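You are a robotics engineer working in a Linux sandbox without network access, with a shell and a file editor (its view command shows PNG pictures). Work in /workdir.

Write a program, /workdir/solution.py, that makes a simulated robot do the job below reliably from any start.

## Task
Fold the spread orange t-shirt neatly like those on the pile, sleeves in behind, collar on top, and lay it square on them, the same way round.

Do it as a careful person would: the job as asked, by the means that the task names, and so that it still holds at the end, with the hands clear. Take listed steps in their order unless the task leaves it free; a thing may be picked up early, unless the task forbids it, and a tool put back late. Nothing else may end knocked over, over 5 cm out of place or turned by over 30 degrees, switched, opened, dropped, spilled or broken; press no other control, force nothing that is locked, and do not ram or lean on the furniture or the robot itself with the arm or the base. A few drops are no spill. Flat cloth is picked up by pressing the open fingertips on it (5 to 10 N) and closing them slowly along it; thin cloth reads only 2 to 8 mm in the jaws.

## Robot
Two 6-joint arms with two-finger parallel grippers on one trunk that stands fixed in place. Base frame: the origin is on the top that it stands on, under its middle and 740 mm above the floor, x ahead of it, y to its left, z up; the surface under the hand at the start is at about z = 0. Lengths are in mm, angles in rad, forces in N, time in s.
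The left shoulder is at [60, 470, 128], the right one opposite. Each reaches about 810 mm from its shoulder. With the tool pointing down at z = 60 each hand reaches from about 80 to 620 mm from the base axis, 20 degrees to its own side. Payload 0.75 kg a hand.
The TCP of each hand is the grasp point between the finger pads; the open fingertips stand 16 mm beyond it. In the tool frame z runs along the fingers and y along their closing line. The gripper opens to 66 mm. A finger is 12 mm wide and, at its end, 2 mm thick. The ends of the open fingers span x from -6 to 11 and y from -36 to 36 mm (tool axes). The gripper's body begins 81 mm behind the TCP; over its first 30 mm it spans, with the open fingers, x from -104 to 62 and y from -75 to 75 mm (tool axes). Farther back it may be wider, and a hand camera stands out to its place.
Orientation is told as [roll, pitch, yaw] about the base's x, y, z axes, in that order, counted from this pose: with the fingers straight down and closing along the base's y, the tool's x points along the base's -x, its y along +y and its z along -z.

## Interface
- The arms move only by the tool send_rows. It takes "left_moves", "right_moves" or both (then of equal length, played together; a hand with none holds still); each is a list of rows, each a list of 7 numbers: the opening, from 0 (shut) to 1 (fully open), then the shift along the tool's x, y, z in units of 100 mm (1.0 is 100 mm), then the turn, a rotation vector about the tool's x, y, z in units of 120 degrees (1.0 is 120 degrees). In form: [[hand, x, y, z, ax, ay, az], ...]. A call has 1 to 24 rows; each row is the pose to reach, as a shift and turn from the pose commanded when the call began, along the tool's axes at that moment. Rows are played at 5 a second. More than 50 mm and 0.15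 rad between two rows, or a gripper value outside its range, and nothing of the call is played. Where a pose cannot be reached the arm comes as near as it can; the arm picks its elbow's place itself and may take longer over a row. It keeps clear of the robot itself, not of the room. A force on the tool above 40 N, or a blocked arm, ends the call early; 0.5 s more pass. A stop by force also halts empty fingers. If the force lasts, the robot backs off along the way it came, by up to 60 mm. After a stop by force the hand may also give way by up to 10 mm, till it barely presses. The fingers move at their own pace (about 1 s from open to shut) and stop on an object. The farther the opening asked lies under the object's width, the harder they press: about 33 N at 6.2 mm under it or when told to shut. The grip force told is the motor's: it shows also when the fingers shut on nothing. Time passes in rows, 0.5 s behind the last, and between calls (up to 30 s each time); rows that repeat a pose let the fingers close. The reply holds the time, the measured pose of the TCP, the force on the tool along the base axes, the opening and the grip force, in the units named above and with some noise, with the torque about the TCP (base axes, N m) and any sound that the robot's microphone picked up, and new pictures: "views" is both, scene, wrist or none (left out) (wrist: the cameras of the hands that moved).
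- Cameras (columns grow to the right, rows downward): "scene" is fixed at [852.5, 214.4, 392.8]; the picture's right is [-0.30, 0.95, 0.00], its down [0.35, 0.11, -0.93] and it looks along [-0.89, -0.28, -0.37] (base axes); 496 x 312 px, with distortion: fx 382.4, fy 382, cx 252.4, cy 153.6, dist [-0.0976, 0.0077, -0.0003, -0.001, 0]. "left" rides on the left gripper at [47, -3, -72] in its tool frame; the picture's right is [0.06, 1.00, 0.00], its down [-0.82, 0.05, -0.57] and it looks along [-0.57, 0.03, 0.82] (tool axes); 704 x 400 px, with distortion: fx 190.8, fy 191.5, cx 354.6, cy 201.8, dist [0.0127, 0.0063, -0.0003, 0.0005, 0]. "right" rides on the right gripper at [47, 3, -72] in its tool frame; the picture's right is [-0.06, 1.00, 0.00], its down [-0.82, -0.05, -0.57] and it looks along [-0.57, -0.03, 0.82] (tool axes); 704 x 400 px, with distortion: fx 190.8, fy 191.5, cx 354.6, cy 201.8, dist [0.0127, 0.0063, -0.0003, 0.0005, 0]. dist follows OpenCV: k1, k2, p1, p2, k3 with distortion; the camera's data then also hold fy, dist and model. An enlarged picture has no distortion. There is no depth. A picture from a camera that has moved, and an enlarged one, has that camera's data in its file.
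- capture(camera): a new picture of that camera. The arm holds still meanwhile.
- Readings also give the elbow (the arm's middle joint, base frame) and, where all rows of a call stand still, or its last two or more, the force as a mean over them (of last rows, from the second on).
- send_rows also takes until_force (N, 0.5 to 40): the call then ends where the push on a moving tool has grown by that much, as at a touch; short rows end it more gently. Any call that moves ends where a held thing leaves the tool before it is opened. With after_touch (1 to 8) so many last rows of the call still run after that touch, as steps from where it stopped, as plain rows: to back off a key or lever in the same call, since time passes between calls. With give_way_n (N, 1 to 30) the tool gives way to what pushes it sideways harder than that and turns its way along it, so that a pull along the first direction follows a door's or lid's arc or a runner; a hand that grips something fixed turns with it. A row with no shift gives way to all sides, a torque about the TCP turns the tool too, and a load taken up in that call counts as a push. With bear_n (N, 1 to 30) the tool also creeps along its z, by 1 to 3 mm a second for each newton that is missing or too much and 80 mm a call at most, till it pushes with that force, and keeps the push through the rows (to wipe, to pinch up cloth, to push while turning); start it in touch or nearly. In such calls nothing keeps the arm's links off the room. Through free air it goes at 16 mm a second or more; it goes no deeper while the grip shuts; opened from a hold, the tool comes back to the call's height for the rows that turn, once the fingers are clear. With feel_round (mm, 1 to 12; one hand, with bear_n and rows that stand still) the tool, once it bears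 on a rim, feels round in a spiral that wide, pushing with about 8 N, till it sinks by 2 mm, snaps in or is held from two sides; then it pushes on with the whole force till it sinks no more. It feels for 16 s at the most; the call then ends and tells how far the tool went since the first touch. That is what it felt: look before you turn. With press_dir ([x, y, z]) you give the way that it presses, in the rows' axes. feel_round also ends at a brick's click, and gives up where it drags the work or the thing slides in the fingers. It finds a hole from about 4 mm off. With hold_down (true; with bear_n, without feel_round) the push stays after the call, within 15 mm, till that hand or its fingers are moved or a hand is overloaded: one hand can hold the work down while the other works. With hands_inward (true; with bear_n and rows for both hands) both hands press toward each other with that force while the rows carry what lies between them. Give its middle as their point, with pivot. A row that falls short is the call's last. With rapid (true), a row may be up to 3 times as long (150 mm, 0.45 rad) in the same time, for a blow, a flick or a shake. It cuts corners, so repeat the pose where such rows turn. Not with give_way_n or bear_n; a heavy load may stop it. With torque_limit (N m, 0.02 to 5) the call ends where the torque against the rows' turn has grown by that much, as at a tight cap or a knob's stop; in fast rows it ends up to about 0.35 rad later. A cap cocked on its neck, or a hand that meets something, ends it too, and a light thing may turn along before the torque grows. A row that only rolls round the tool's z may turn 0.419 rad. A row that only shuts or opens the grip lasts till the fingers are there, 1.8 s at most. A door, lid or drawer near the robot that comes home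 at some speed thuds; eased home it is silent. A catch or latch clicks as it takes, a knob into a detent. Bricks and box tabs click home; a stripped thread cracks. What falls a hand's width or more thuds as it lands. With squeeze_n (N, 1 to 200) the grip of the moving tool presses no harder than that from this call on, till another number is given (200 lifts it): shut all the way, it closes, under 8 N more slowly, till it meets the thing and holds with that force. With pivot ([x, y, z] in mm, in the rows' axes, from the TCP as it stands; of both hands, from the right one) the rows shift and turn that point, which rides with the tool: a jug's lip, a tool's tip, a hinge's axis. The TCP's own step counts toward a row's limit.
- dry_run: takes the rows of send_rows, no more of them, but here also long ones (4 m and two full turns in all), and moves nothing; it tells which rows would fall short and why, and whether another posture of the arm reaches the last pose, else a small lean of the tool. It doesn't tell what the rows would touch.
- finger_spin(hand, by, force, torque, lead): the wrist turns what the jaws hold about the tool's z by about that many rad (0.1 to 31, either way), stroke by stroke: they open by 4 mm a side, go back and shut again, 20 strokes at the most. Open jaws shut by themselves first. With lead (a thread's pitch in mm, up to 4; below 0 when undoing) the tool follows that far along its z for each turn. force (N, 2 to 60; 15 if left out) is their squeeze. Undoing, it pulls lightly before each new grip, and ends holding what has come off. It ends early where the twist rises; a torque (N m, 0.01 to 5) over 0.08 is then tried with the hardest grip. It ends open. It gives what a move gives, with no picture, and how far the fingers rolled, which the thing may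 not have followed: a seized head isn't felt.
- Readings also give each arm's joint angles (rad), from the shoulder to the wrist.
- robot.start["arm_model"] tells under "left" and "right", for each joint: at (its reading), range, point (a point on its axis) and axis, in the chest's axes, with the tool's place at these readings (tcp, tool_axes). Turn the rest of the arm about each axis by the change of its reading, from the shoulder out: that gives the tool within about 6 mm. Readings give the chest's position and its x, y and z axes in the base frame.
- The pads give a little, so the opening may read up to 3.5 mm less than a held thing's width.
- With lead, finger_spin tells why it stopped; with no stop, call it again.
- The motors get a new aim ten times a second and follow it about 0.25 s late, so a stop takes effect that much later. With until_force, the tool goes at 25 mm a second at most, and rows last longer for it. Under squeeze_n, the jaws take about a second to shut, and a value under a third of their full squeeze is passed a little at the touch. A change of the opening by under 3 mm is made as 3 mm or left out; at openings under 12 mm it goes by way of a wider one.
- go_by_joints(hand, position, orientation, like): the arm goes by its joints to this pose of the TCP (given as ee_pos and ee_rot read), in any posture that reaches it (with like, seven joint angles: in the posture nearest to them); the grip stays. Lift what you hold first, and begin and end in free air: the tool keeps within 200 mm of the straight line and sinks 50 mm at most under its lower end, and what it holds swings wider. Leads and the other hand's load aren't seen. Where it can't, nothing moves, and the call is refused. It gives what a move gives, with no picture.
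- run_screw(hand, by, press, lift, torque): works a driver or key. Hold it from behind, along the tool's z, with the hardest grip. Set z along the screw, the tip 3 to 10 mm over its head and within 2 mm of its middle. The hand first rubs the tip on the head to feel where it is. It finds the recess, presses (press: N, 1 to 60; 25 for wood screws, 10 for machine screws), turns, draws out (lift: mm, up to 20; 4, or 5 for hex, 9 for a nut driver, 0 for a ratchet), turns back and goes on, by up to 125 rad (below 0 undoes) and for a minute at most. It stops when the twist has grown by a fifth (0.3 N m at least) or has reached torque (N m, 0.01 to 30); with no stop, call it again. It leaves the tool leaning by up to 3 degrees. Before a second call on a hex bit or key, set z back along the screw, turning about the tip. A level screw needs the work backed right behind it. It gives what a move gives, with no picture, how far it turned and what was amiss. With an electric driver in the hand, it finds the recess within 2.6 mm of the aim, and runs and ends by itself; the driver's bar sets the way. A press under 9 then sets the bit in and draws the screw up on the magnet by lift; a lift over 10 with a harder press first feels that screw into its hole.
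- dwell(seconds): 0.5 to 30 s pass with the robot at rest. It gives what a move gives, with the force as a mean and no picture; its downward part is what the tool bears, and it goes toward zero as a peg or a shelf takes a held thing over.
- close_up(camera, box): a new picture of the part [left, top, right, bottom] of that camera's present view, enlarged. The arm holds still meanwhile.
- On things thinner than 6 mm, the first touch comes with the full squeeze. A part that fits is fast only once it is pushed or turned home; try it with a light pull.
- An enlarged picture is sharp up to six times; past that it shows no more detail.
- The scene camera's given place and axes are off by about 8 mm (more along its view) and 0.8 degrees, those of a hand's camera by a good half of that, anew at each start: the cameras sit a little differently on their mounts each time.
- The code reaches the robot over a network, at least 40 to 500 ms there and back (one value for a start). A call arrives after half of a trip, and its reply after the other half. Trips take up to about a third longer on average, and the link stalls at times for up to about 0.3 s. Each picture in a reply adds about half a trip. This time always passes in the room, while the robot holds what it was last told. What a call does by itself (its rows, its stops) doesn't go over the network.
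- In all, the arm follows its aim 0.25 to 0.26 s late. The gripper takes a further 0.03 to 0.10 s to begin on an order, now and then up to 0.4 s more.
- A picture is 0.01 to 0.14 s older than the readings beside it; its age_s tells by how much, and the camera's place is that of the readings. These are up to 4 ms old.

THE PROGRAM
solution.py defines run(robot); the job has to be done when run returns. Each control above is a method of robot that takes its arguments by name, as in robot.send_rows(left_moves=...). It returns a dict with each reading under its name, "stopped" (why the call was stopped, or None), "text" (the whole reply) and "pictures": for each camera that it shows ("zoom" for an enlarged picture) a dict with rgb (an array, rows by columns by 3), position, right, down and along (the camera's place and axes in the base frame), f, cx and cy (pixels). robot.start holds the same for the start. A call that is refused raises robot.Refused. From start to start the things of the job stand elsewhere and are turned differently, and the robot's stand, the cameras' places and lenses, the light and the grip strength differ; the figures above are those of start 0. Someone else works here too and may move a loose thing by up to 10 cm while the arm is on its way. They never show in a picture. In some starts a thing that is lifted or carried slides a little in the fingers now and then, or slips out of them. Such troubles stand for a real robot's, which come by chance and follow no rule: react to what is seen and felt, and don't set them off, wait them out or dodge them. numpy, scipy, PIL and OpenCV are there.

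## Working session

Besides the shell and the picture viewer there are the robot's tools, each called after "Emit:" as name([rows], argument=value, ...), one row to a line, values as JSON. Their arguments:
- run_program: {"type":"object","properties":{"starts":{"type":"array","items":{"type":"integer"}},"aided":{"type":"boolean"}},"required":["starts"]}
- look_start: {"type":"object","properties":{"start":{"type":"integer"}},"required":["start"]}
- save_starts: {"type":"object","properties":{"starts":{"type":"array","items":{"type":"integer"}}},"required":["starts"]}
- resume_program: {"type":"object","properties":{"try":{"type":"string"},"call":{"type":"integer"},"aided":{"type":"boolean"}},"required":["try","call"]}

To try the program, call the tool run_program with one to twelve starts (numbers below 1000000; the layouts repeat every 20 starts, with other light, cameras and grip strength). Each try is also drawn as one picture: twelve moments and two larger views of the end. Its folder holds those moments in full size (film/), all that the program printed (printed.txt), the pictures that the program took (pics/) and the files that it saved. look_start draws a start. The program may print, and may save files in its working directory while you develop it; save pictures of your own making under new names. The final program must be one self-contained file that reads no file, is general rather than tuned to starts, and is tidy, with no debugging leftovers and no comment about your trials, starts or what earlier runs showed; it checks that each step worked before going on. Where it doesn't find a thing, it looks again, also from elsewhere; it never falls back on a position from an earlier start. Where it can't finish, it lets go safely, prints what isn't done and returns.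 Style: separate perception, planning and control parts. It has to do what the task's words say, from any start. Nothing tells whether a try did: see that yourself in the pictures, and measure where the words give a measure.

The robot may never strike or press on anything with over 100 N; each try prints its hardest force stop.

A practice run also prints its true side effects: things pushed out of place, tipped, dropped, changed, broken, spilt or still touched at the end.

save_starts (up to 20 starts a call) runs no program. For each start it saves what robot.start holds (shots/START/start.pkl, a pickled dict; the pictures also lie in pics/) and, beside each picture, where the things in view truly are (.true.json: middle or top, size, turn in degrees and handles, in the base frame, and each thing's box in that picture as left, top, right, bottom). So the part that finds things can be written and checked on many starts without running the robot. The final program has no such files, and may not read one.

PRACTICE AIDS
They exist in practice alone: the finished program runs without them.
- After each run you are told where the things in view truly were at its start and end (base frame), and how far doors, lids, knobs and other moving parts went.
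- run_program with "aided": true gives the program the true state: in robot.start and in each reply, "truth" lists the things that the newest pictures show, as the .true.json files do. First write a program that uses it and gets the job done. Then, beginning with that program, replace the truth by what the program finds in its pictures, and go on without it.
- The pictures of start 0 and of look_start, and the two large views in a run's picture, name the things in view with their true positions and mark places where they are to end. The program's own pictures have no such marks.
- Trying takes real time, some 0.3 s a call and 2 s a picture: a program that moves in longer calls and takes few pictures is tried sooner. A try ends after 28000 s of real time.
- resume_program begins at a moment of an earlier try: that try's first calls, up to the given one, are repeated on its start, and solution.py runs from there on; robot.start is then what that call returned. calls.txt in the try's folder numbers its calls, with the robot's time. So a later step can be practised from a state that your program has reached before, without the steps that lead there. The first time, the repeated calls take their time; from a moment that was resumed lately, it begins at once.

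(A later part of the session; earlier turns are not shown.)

```bash
cd /workdir; ls; wc -l dev/main.py; diff dev/main.py solution.py; grep -n "0\.3\b" dev/main.py
```

```text
dev
pics
runs
shots
solution.py
start0
1108 dev/main.py
27d26
< MOST_MISFIT = 45.0   # cloth that strays farther from its fitted shape has been spoilt
159d157
< ORANGE = np.array([1.0, -0.75, -0.25], np.float32)
224,236d221
< def cloth_and_table(rgb):
<     """The pixels that are surely cloth, and those that are surely table."""
<     _, green, blue = rgb.transpose(2, 0, 1)
<     warmth = rgb @ ORANGE / (rgb.max(axis=2) + 12)
<     # The cloth tints deep shadows, and all colours pale as they get brighter.
<     least = np.interp(green, [25, 45, 100, 200, 230, 255], [0.4, 0.26, 0.22, 0.1, 0.06, 0.01])
<     table = warmth < np.interp(green, [170, 255], [-0.03, -0.003])
<     # Glare takes on the camera's colour cast, which shows in the table's usual warmth.
<     usual = np.median(np.append(warmth[(warmth < 0) & (green > 60) & (green < 245)], -0.12))
<     glare = (green > 100) & (green < 250) & (green - blue < 25) & (warmth < usual + 0.15)
<     return (warmth > least) & ~glare, table | glare & (warmth < np.minimum(usual + 0.08, least - 0.013))
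< 
< 
248a234,239
>         red, green, blue = rgb.transpose(2, 0, 1)
>         orange = red - 0.75 * green - 0.25 * blue
>         warmth = orange / (rgb.max(axis=2) + 12)
>         # The cloth tints deep shadows, and all colours pale as they get brighter.
>         cloth = warmth > np.interp(green, [25, 45, 100, 200, 230, 255], [0.4, 0.26, 0.22, 0.1, 0.06, 0.01])
>         table = warmth < np.interp(green, [170, 255], [-0.03, -0.003])
251,252c242
<         clear = cv2.fillPoly(np.ones(rgb.shape[:2], np.float32), [fingers.astype(np.int32)], 0)
<         cloth, table = cloth_and_table(rgb)
---
>         clear = cv2.fillPoly(np.ones_like(orange), [fingers.astype(np.int32)], 0)
254c244
<         edge, outward = self._edge_pixels(rgb @ ORANGE, rgb[..., 0], clear)
---
>         edge, outward = self._edge_pixels(orange, red, clear)
362c352
<         border = cv2.dilate(inside, disc(30 / cell)) - inside
---
>         border = cv2.dilate(inside, cv2.getStructuringElement(cv2.MORPH_ELLIPSE, (13, 13))) - inside
442,443d431
<     if not shape.is_packet:
<         cloth &= cv2.dilate(fill(frame.world(spread_shape(shape.half).outline()), cell), disc(22 / cell))
454,457d441
< def disc(radius):
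<     return cv2.getStructuringElement(cv2.MORPH_ELLIPSE, (2 * round(radius) + 1,) * 2)
< 
< 
912c896
<         """Measure the shirt as that pair of shape and frame which fits it best; twice if it looks odd."""
---
>         """Measure the shirt anew, as that pair of shape and frame which fits it best."""
926,927c910
<                 if seen.misfit() < MOST_MISFIT or attempt > 0:
<                     return
---
>                 return
930c913
<         if self.shirt.misfit() > MOST_MISFIT:
---
>         if self.shirt.misfit() > 45:
157:SHUT_FINGERS = np.array([(0.18, -0.3), (0.65, -0.04), (1.1, 0.04), (1.3, 1.2)])
513:                                       for share in (0.7, 0.66, 0.62, 0.55, 0.45, 0.3)])
545:    return {hand: view_pose(arms[hand], target + [0, 70 * side], (turn - 1.5) * side, 430, 0.3)
552:                ((-60, 110), 1.5, 330, 0.3, 0.45), ((170, 140), 2.1, 260, 0.1, 0.0),
553:                ((-80, 120), 1.5, 280, 0.35, -0.45), ((0, 50), 1.5, 430, 0.3, 0.0)]
692:        touch = pose(start - back * reach * np.cos(0.3), ground + reach * np.sin(0.3) - 4, 0.3, askew)
693:        stages = [pose(start, ground, 0.45, askew), pose(start, (ground + high) / 2, 0.3, askew / 2),
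695:                  pose((over + end) / 2, (high + low) / 2, 0.3), pose(end, low, 0.7)]
865:        return pose.shifted(min(0.3 * self.shirt.shape.height, 5.0) * UP)
875:            if score < 0.3:
923:            if score > 0.3 and np.linalg.norm(frame.world(shape.middle) - aim) < 50:
```

```bash
cd /workdir; sed -n 1,520p dev/main.py
```

```text
"""Fold the spread t-shirt like those on the pile and lay it square on them.

The shirt lies back up. It is slid round so that both hands reach each side, the sides
and sleeves are folded in, and the collar half is folded over the hem half. The packet,
now face up, is slid beside the pile, drawn onto it by its side and patted flat.

Lengths are in mm, angles in rad and places in the base frame.
"""
from collections import namedtuple
from contextlib import suppress
from itertools import repeat

import cv2
import numpy as np
from scipy.ndimage import map_coordinates
from scipy.optimize import least_squares
from scipy.spatial.distance import cdist
from scipy.spatial.transform import Rotation

SIDE = {"left": 1, "right": -1}
UP = np.array([0.0, 0.0, 1.0])
FINGERS_DOWN = np.diag([-1.0, 1.0, -1.0])
TCP_TO_TIP = 16.0
FULL_OPENING = 66.0
TOLERANCE = 25.0     # how far the packet's size and place may differ from the pile's
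SIZE_ERROR = 10.0    # how far a size taken from pictures may be off
MOST_MISFIT = 45.0   # cloth that strays farther from its fitted shape has been spoilt


class Trouble(Exception):
    """A step did not work out."""


class OutOfReach(Trouble):
    """No posture of the arms can carry out a plan."""


class CutShort(Trouble):
    """A move ended before its last row."""


def attempts(failure, count=4):
    """Count the tries at a step, and give up when they are spent."""
    yield from range(count)
    raise Trouble(failure)


# ======================================================================== geometry

def turn_by(vector):
    return cv2.Rodrigues(np.asarray(vector, float))[0]


def turn_between(a, b):
    """Rotation vector, in the axes a, that turns them into the axes b."""
    return Rotation.from_matrix(a.T @ b).as_rotvec()


def wrap(angle):
    return (angle + np.pi) % (2 * np.pi) - np.pi


def heading(direction):
    return np.arctan2(direction[1], direction[0])


def at_height(xy, z=0.0):
    return np.array([xy[0], xy[1], z], float)


def tool_axes(yaw, pitch=0.0, lean=(0.0, 0.0)):
    """Fingers down, pitched about their closing line, then leant to point toward `lean`."""
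    return (turn_by([lean[1], -lean[0], 0]) @ turn_by(yaw * UP) @ FINGERS_DOWN
            @ turn_by([0, -pitch, 0]))


class Pose(namedtuple("Pose", "tip axes")):
    """The point between the fingertips, and the tool's axes as columns."""

    def shifted(self, by):
        return Pose(self.tip + by, self.axes)

    def toward(self, other, share):
        return Pose(self.tip + share * (other.tip - self.tip),
                    self.axes @ turn_by(share * turn_between(self.axes, other.axes)))

    def rows_to(self, other, step):
        shift = other.tip - self.tip - TCP_TO_TIP * (other.axes - self.axes)[:, 2]
        turn = turn_between(self.axes, other.axes)
        return 1 + int(max(np.linalg.norm(shift) / step, np.linalg.norm(turn) * 330 / step))


class Frame:
    """A shirt's place on the table: u runs from the neck to the hem, v across."""

    def __init__(self, origin, angle):
        self.origin, self.angle = np.asarray(origin, float), angle
        self.u = np.array([np.cos(angle), np.sin(angle)])
        self.v = np.array([-self.u[1], self.u[0]])

    @classmethod
    def placing(cls, local, point, angle):
        """The frame at this angle that has its point `local` at `point`."""
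        return cls(point - cls((0, 0), angle).world(local), angle)

    def world(self, local):
        return self.origin + np.asarray(local, float) @ np.array([self.u, self.v])

    def local(self, world):
        return (np.asarray(world, float) - self.origin) @ np.array([self.u, self.v]).T


class Arm:
    """One arm's kinematics, with the errors of its joint readings and camera mount."""

    USUAL_ERRORS = np.r_[np.radians([0, 0.5, -0.35, 0, -0.7, 0]), np.zeros(6)]
    ERROR_SPREAD = np.r_[np.radians([0.8, 0.4, 0.5, 2, 1.6, 2]), [5] * 3, np.radians([0.5] * 3)]

    def __init__(self, model, chest):
        self.shoulder, elbow, wrist = np.array(model["point"])[[1, 3, 5]] + chest
        self.upper = np.linalg.norm(elbow - self.shoulder)
        self.fore = np.linalg.norm(wrist - elbow)
        self.hand = np.linalg.norm(np.array(model["tcp"]) + chest - wrist) + TCP_TO_TIP
        self.errors = self.USUAL_ERRORS

    def forward(self, joints):
        waist, shoulder, elbow, roll, bend, spin = joints
        upper = turn_by(waist * UP) @ turn_by([0, shoulder, 0])
        fore = upper @ turn_by([0, elbow, 0])
        axes = fore @ turn_by(roll * UP) @ turn_by([0, bend, 0]) @ turn_by(spin * UP)
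        return Pose(self.shoulder + (self.upper * upper + self.fore * fore + self.hand * axes) @ UP, axes)

    def inverse(self, pose):
        wrist = pose.tip - self.hand * pose.axes[:, 2] - self.shoulder
        a, b = self.upper, self.fore
        elbow = np.arccos(np.clip((wrist @ wrist - a * a - b * b) / (2 * a * b), -1, 1))
        shoulder = (np.arctan2(np.hypot(*wrist[:2]), wrist[2])
                    - np.arctan2(b * np.sin(elbow), a + b * np.cos(elbow)))
        rest = (turn_by(heading(wrist) * UP) @ turn_by([0, shoulder + elbow, 0])).T @ pose.axes
        return np.array([heading(wrist), shoulder, elbow, heading(rest[:, 2]),
                         np.arccos(np.clip(rest[2, 2], -1, 1)), np.arctan2(rest[2, 1], -rest[2, 0])])

    def reaches(self, pose):
        """Whether the pose keeps off the joints' ends, a stretched arm or wrist and the trunk."""
        motor = pose.tip + np.array([(-104, -30, -127), (-104, 30, -127)]) @ pose.axes.T
        _, shoulder, elbow, roll, bend, spin = self.inverse(pose) - self.errors[:6]
        return (shoulder < 1.36 and 0.4 < elbow < 2.8 and 0.25 < bend < 2.12
                and max(abs(roll), abs(spin)) < 2.95 and np.hypot(*motor.T[:2]).min() > 50)


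# ====================================================================== perception

# Proportions of half a t-shirt: neck, collar, shoulder, sleeve, armpit and hem.
HALF_SHIRT = np.array([(0, 0), (-4, 29), (-16, 54), (-4, 68), (31, 154), (96, 264),
                       (190, 204), (173, 167), (436, 166), (436, 0)], float)
# Half of what the fingers hide from a hand camera, in tangents of the viewing angle.
SHUT_FINGERS = np.array([(0.18, -0.3), (0.65, -0.04), (1.1, 0.04), (1.3, 1.2)])
OPEN_FINGERS = np.array([(0.14, 0.8), (0.14, -0.33), (0.5, -0.33), (2, -0.2), (2, 1.2)])
ORANGE = np.array([1.0, -0.75, -0.25], np.float32)
MAP_CORNER, MAP_SIZE = np.array([-60.0, -600.0]), np.array([800.0, 1200.0])


class Shape(namedtuple("Shape", "half folded width length height")):
    """A shirt with the sides in `folded` (-1, 1) turned in to `width`, cut to `length`."""

    @property
    def top(self):
        return self.half[:, 0].min()

    @property
    def middle(self):
        return np.array([self.top + self.length / 2, 0])

    @property
    def size(self):
        return np.array([self.length, self.width])

    @property
    def is_packet(self):
        return self.length < 0.7 * np.ptp(self.half[:, 0])

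    def side_in(self, side, width):
        return self._replace(folded=self.folded + (side,), width=width, height=self.height + 3)

    def halved(self):
        """Folded in half, the hem fills out the slope of the shoulders."""
        half = self.half.copy()
        half[:6, 0] = np.minimum(half[:6, 0], self.top + 11)
        return self._replace(half=half, length=self.length / 2 - 7, height=2.7 * self.height)

    def outline(self):
        end, edge = self.top + self.length, self.width / 2
        shoulder = np.interp(edge, self.half[3:6, 1], self.half[3:6, 0])
        spread = np.vstack([self.half[:-2], (end, self.half[-2, 1])])
        folded = np.vstack([self.half[:4], (shoulder, edge), (end - 8, edge), (end, edge - 16)])
        first, second = (folded if side in self.folded else spread for side in (1, -1))
        return np.vstack([first, second[:0:-1] * [1, -1]])


class Garment(namedtuple("Garment", "shape frame contour")):
    """A shirt or a pile as seen: the fitted shape, its place and the real contour in it."""

    @property
    def centre(self):
        return self.frame.world(self.shape.middle)

    @property
    def border(self):
        return self.frame.world(self.contour)

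    def lies_at(self, centre, angle, within, within_angle):
        return np.linalg.norm(self.centre - centre) < within and abs(wrap(angle - self.frame.angle)) < within_angle

    def side_at(self, u, side):
        """How far the cloth reaches to one side at this distance from the neck."""
        away = np.abs(self.contour[:, 0] - u)
        return np.max(side * self.contour[away < away.min() + 8, 1])

    def misfit(self):
        """How far the contour strays from the fitted shape."""
        return np.percentile(np.abs(outline_distance(self.contour, self.shape.outline())), 98)


def cloth_and_table(rgb):
    """The pixels that are surely cloth, and those that are surely table."""
    _, green, blue = rgb.transpose(2, 0, 1)
    warmth = rgb @ ORANGE / (rgb.max(axis=2) + 12)
    # The cloth tints deep shadows, and all colours pale as they get brighter.
    least = np.interp(green, [25, 45, 100, 200, 230, 255], [0.4, 0.26, 0.22, 0.1, 0.06, 0.01])
    table = warmth < np.interp(green, [170, 255], [-0.03, -0.003])
    # Glare takes on the camera's colour cast, which shows in the table's usual warmth.
    usual = np.median(np.append(warmth[(warmth < 0) & (green > 60) & (green < 245)], -0.12))
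    glare = (green > 100) & (green < 250) & (green - blue < 25) & (warmth < usual + 0.15)
    return (warmth > least) & ~glare, table | glare & (warmth < np.minimum(usual + 0.08, least - 0.013))


class View:
    """A hand camera's picture, sorted into orange cloth (1), table (-1) and unknown (0)."""

    def __init__(self, arm, reading, picture, shut):
        self.arm, self.joints = arm, arm.inverse(reading)
        self.mount = Pose(reading.axes.T @ (picture["position"] - reading.tip),
                          reading.axes.T @ np.array([picture[k] for k in ("right", "down", "along")]).T)
        self.focus = np.array([picture["f"], picture.get("fy", picture["f"])])
        self.centre = np.array([picture["cx"], picture["cy"]])
        self.lens = np.array(picture.get("dist", np.zeros(5)), float)

        rgb = cv2.GaussianBlur(np.asarray(picture["rgb"], np.float32), (0, 0), 0.8)
        half = SHUT_FINGERS if shut else OPEN_FINGERS
        fingers = np.vstack([half, half[::-1] * [-1, 1]]) * self.focus + self.centre
        clear = cv2.fillPoly(np.ones(rgb.shape[:2], np.float32), [fingers.astype(np.int32)], 0)
        cloth, table = cloth_and_table(rgb)
        self.kind = clear * cloth - clear * table
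        edge, outward = self._edge_pixels(rgb @ ORANGE, rgb[..., 0], clear)
        self.edge_rays = self._rays(np.vstack([edge, edge + outward]))

    def _edge_pixels(self, orange, red, clear):
        """Pixels where the cloth ends, and the way out of it at each."""
        slope = np.dstack([cv2.Sobel(orange, cv2.CV_32F, *axis) for axis in ((1, 0), (0, 1))])
        rows, columns = np.argwhere(cv2.Canny(*cv2.split(np.int16(slope)), 30, 45, L2gradient=True))[::3].T
        pixels, outward = np.c_[columns, rows], -slope[rows, columns]
        outward /= np.linalg.norm(outward, axis=1, keepdims=True)
        steps = np.arange(-4, 4.1, 0.5)
        across = (pixels[:, None] + outward[:, None] * steps[:, None]).T[::-1]
        orange, red, clear, kind = (map_coordinates(layer, across, order=1)
                                    for layer in (orange, red, clear, self.kind))
        inside, outside = orange[:3].mean(axis=0), orange[-3:].mean(axis=0)
        share = np.clip((orange - outside) / np.maximum(inside - outside, 1), 0, 1)
        edge = pixels + outward * (share.sum(axis=0) - len(steps) / 2)[:, None] / 2
        # A white print outshines the cloth beside it, which the table does not.
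        on_table = (kind[-2] < -0.5) & (red[-2] < red[1] + 2)
        on_shadow = (inside > 50) & (outside < 0.33 * inside) & (red[-2] < 0.6 * red[1]) & (clear[-2] > 0.5)
        keep = (kind[1] > 0.5) & (inside > 12) & (on_table | on_shadow)
        return edge[keep], outward[keep]

    def _stretch(self, tangents):
        square = np.minimum((tangents ** 2).sum(axis=-1, keepdims=True), 8)
        return 1 + self.lens[0] * square + self.lens[1] * square ** 2

    def _rays(self, pixels):
        seen = tangents = (pixels - self.centre) / self.focus
        for _ in range(12):
            tangents = seen / self._stretch(tangents)
        return np.c_[tangents, np.ones(len(pixels))]

    def camera(self):
        tool = self.arm.forward(self.joints + self.arm.errors[:6])
        return (tool.tip + tool.axes @ (self.mount.tip + self.arm.errors[6:9]),
                tool.axes @ turn_by(self.arm.errors[9:]) @ self.mount.axes)

    def edges_at(self, z):
        """The cloth's edge points if they lie at height z, and their outward directions."""
        place, axes = self.camera()
        rays = self.edge_rays @ axes.T
        edge, beyond = np.vsplit(place[:2] + rays[:, :2] * (z - place[2]) / np.minimum(rays[:, 2:], -0.05), 2)
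        return edge, (beyond - edge) / (np.linalg.norm(beyond - edge, axis=1, keepdims=True) + 1e-9)

    def map_at(self, z, cell):
        """What the picture shows of the level z, as a map indexed [y, x]."""
        place, axes = self.camera()
        x, y = np.meshgrid(*(np.arange(a, a + b, cell) for a, b in zip(MAP_CORNER, MAP_SIZE)))
        seen = (np.dstack([x, y, np.full_like(x, z)]) - place) @ axes
        tangents = seen[..., :2] / np.maximum(seen[..., 2:], 1)
        pixels = (tangents * self._stretch(tangents) * self.focus + self.centre).astype(np.float32)
        steep = np.hypot(x - place[0], y - place[1]) < 2 * (place[2] - z)
        return cv2.remap(self.kind, pixels, None, cv2.INTER_NEAREST) * steep


def outline_distance(points, outline, outward=None):
    """Distance of points outside (+) or inside (-) an outline, from sides facing their way."""
    sides = np.roll(outline, -1, axis=0) - outline
    lengths = np.linalg.norm(sides, axis=1) + 1e-9
    along = sides / lengths[:, None]
    normals = along[:, ::-1] * [-1, 1]
    across = points @ normals.T - (outline * normals).sum(axis=1)
    ahead = points @ along.T - (outline * along).sum(axis=1)
    distance = np.hypot(across, ahead - np.clip(ahead, 0, lengths))
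    if outward is not None:
        distance = distance + 200 * np.maximum(0.6 - outward @ normals.T, 0)
    nearest = np.arange(len(points)), distance.argmin(axis=1)
    return np.copysign(distance[nearest], across[nearest])


def edge_misses(views, shape, frame):
    """How far each edge ray passes from the garment, taken as a slab of the shape's height."""
    misses = []
    for z in {2.5, shape.height}:
        points, outward = (np.vstack(part) for part in zip(*(view.edges_at(z) for view in views)))
        misses.append(outline_distance(points, frame.world(shape.outline()), outward))
    return np.min(misses, axis=0)


def robust_fit(misses, count, scales):
    """Unknowns, each in units of its expected spread, that bring most misses to zero."""
    unknowns = np.zeros(count)
    for scale in scales:
        def cost(x):
            miss = misses(x)
            return np.r_[miss / np.sqrt(1 + (miss / scale) ** 2) / 2, x]
        unknowns = least_squares(cost, unknowns, max_nfev=12, ftol=1e-4).x
    return unknowns


def search(views, shape, near=None, other=None, cell=5.0):
    """The frame in which the shape best covers cloth with table round it, and a score up to 1.

    The search may be kept near a frame. Cloth where the other garment lies counts less.
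    """
    seen = np.sign(sum(view.map_at(shape.height / 2, cell) for view in views)).astype(np.float32)
    if other:
        seen[fill(other.border, cell) > 0] *= 0.35
    outline = shape.outline() - shape.middle
    radius = int(np.linalg.norm(outline, axis=1).max() / cell) + 8
    rows, columns = np.indices(seen.shape)
    places = MAP_CORNER + cell * np.dstack([columns, rows])
    allowed = np.linalg.norm(places - near.world(shape.middle), axis=2) < 140 if near else 1
    angles = near.angle + np.arange(-0.6, 0.61, 0.1) if near else np.arange(-np.pi, np.pi, 0.1)
    best = (None, -np.inf)
    for angle in angles:
        inside = np.zeros((2 * radius + 1,) * 2, np.float32)
        cv2.fillPoly(inside, [np.rint(Frame((0, 0), angle).world(outline) / cell + radius).astype(np.int32)], 1)
        border = cv2.dilate(inside, disc(30 / cell)) - inside
        pattern = (inside / inside.sum() - border / border.sum()) / 2
        score = cv2.filter2D(seen, -1, pattern, borderType=cv2.BORDER_CONSTANT) * allowed
        if score.max() > best[1]:
            best = (Frame.placing(shape.middle, places.reshape(-1, 2)[score.argmax()], angle), score.max())
    return best


def calibrate(views, arms, frame):
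    """Fit the arms' errors and the spread shirt's outline to many views of it.

    Returns the shape, its frame and the share of each view's nearby edges that agree.
    """
    def apply(x):
        for arm, errors in zip(arms, x[:24].reshape(2, 12)):
            arm.errors = Arm.USUAL_ERRORS + errors * Arm.ERROR_SPREAD
        half = HALF_SHIRT * (1 + 0.04 * x[27:29])
        half[1:-1] += 2 * x[29:].reshape(-1, 2)
        return spread_shape(half), Frame(frame.origin + 40 * x[24:26], frame.angle + 0.15 * x[26])

    found = robust_fit(lambda x: edge_misses(views, *apply(x)), 25 + HALF_SHIRT.size, (35, 15, 6, 2))
    shape, frame = apply(found)
    misses = [np.abs(edge_misses([view], shape, frame)) for view in views]
    return shape, frame, np.array([(np.sum(m < 3) + 1) / (np.sum(m < 40) + 5) for m in misses])


def spread_shape(half):
    return Shape(half, (), 2 * half[-2, 1], np.ptp(half[:, 0]), 2.5)


def measure(views, shape, frame, give):
    """Fit a garment's place, letting its width, length and height give by about so much.

    Only the edges of its own patch of cloth count. Where shadow or glare leaves no sharp
    edge, the patch's border stands in.
    """
    centre = frame.world(shape.middle)
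    border = frame.world(contour_of(views, shape, frame))[::3]
    apart = cdist(np.vstack([view.edges_at(shape.height / 2)[0] for view in views]), border)
    own, blurred = (apart < 30).any(axis=1), border[(apart > 60).all(axis=0)]

    def apply(x):
        width, length, height = np.array(shape[2:]) + x[3:] * give
        sized = shape._replace(width=width, length=length, height=height)
        return sized, Frame.placing(sized.middle, centre + 30 * x[:2], frame.angle + 0.15 * x[2])

    def misses(x):
        sized, placed = apply(x)
        return np.r_[edge_misses(views, sized, placed)[own], outline_distance(blurred, placed.world(sized.outline()))]

    fitted = apply(robust_fit(misses, 6, (25, 10)))
    return Garment(*fitted, contour_of(views, *fitted))


def measure_either_way(views, shape, frame, give):
    """Like measure, but the outline also decides at which end the collar lies."""
    centre = frame.world(shape.middle)
    fits = [measure(views, shape, Frame.placing(shape.middle, centre, frame.angle + turn), give)
            for turn in (0, np.pi)]
    return min(fits, key=lambda fit: np.minimum(edge_misses(views, fit.shape, fit.frame) ** 2, 100).sum())


def tell_from_pile(seen, packet, pile):
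    """A packet partly on the pile shows as one patch with it; place it by its drooping overhang."""
    offset = pile.frame.local(seen.centre)[1]
    overhang = abs(offset) + (seen.shape.width - pile.shape.width) / 2
    if not TOLERANCE < overhang < packet.width:
        return seen
    droop = np.interp(overhang / packet.width, [0, 0.55, 1], [0, pile.shape.height, 0])
    centre = seen.centre + (np.copysign(overhang + droop, offset) - offset) * pile.frame.v
    frame = Frame.placing(packet.middle, centre, seen.frame.angle)
    return Garment(packet, frame, frame.local(seen.border))


def contour_of(views, shape, frame, cell=2.0):
    """The border, in the frame, of the patch of cloth that lies there."""
    maps = np.array([view.map_at(shape.height / 2, cell) for view in views])
    cloth = ((maps.max(axis=0) > 0) & (maps.min(axis=0) >= 0)).astype(np.uint8)
    expected = fill(frame.world(shape.outline()), cell)
    cloth |= expected & (maps.min(axis=0) >= 0)
    if not shape.is_packet:
        cloth &= cv2.dilate(fill(frame.world(spread_shape(shape.half).outline()), cell), disc(22 / cell))
    cloth = cv2.morphologyEx(cloth, cv2.MORPH_OPEN, np.ones((3, 3), np.uint8))
    patches = cv2.connectedComponents(cloth, connectivity=4)[1]
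    overlap = np.bincount(patches[(expected & cloth) > 0], minlength=1)
    if not overlap.any():
        raise Trouble("no cloth is seen where it should lie")
    border = cv2.findContours((patches == overlap.argmax()).astype(np.uint8),
                              cv2.RETR_EXTERNAL, cv2.CHAIN_APPROX_NONE)[0][0]
    return frame.local(MAP_CORNER + cell * border[:, 0])


def disc(radius):
    return cv2.getStructuringElement(cv2.MORPH_ELLIPSE, (2 * round(radius) + 1,) * 2)


def fill(polygon, cell):
    """A map that is 1 inside the polygon."""
    inside = np.zeros(np.ceil(MAP_SIZE[::-1] / cell).astype(int), np.uint8)
    return cv2.fillPoly(inside, [np.rint((polygon - MAP_CORNER) / cell).astype(np.int32)], 1)


def still_there(views, garments, cell=4.0):
    """Whether close views show cloth just inside the garments' borders and table just outside."""
    def band(region):
        depth = cell * cv2.distanceTransform(region, cv2.DIST_L2, 3)
        return (depth > 15) & (depth < 32)

    inside = np.max([fill(garment.border, cell) for garment in garments], axis=0)
    wrong = 0
    for view in views:
        place, seen, hidden = view.camera()[0], view.map_at(0, cell), inside.copy()
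        for garment in garments:
            enlarged = place[2] / max(place[2] - 2 * garment.shape.height, 20)
            hidden |= fill(place[:2] + (garment.border - place[:2]) * enlarged, cell)
        wrong += np.sum(seen[band(inside)] < 0) + np.sum(seen[band(1 - hidden)] > 0)
    return wrong < 25


# ======================================================================== planning

# Where the shirt has to lie for both hands to reach its sides, and then its two ends.
ACROSS_AT, ACROSS = np.array([320.0, 60.0]), -np.pi / 2
LENGTHWISE_AT, LENGTHWISE = np.array([328.0, 4.0]), np.pi

HOVER = 70.0         # height from which the fingers come down
PILE_GAP = 62.0      # room for a finger between the packet and the pile
ROUNDING = 10.0      # how far a pile's top stands above its rounded outline
OVERLAP = 0.0        # how far past the hem the collar is carried, as it springs back
DRAW_SLACK = 24.0    # how far a pinched side gives before the packet follows
DRAW_SKEW = 10.0     # how far drawing shifts the packet's upper half on the lower
BALANCE = 11.0       # how far the packet's weight lies from its middle toward the fold
PRESSED = 8.0        # the packet's thickness under a light touch

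# A pinch: its opening, its force on the table, the least gap that shows it has the cloth,
# and the opening that lets go.
Pinch = namedtuple("Pinch", "opening force least_gap release")
SIDE_PINCH = Pinch(43, 5, 0.9, 32)
SHOULDER_PINCH = Pinch(54, 8, 1.5, 32)
PACKET_PINCH = Pinch(55, 8, 4.6, 26)

# A fold: its pinch, the tools' least pitch, their lean at its start and end, the height of the arc
# against its half width, the height at its end, the dip after that, and how far the hands pull apart.
Fold = namedtuple("Fold", "pinch pitch leans arch height dip spread")
SIDE_FOLD = Fold(SIDE_PINCH, 0.0, (0.0, 0.95), 0.7, 22, 0, 0)
HALF_FOLD = Fold(SHOULDER_PINCH, 0.5, (-0.1, 0.7), 0.6, 28, 6, 3)

# A slide: the fingers' opening and force, how near its goal the cloth has to get, and choices of
# where to press, best first, in shares of its length and width. Far apart, hands raise no rucks.
Slide = namedtuple("Slide", "opening force within within_angle contacts")
SPREAD_SLIDE = Slide(66, 3, 32, 0.16, [{"left": (0.12, 0.21), "right": (share, -0.39)}
                                       for share in (0.7, 0.66, 0.62, 0.55, 0.45, 0.3)])
STRIP_SLIDE = Slide(53, 4, 20, 0.08, [{"left": (0.22, -0.27), "right": (share, 0.27)} for share in (0.78, 0.68)])
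PACKET_SLIDES = {hand: Slide(66, 6, 20, 0.12, [{hand: (0.48, 0.0)}]) for hand in SIDE}


class Carry(namedtuple("Carry", "touch shut path leave")):
    """One hand's poses: coming down open, having shut, carrying the cloth, and leaving it."""
```

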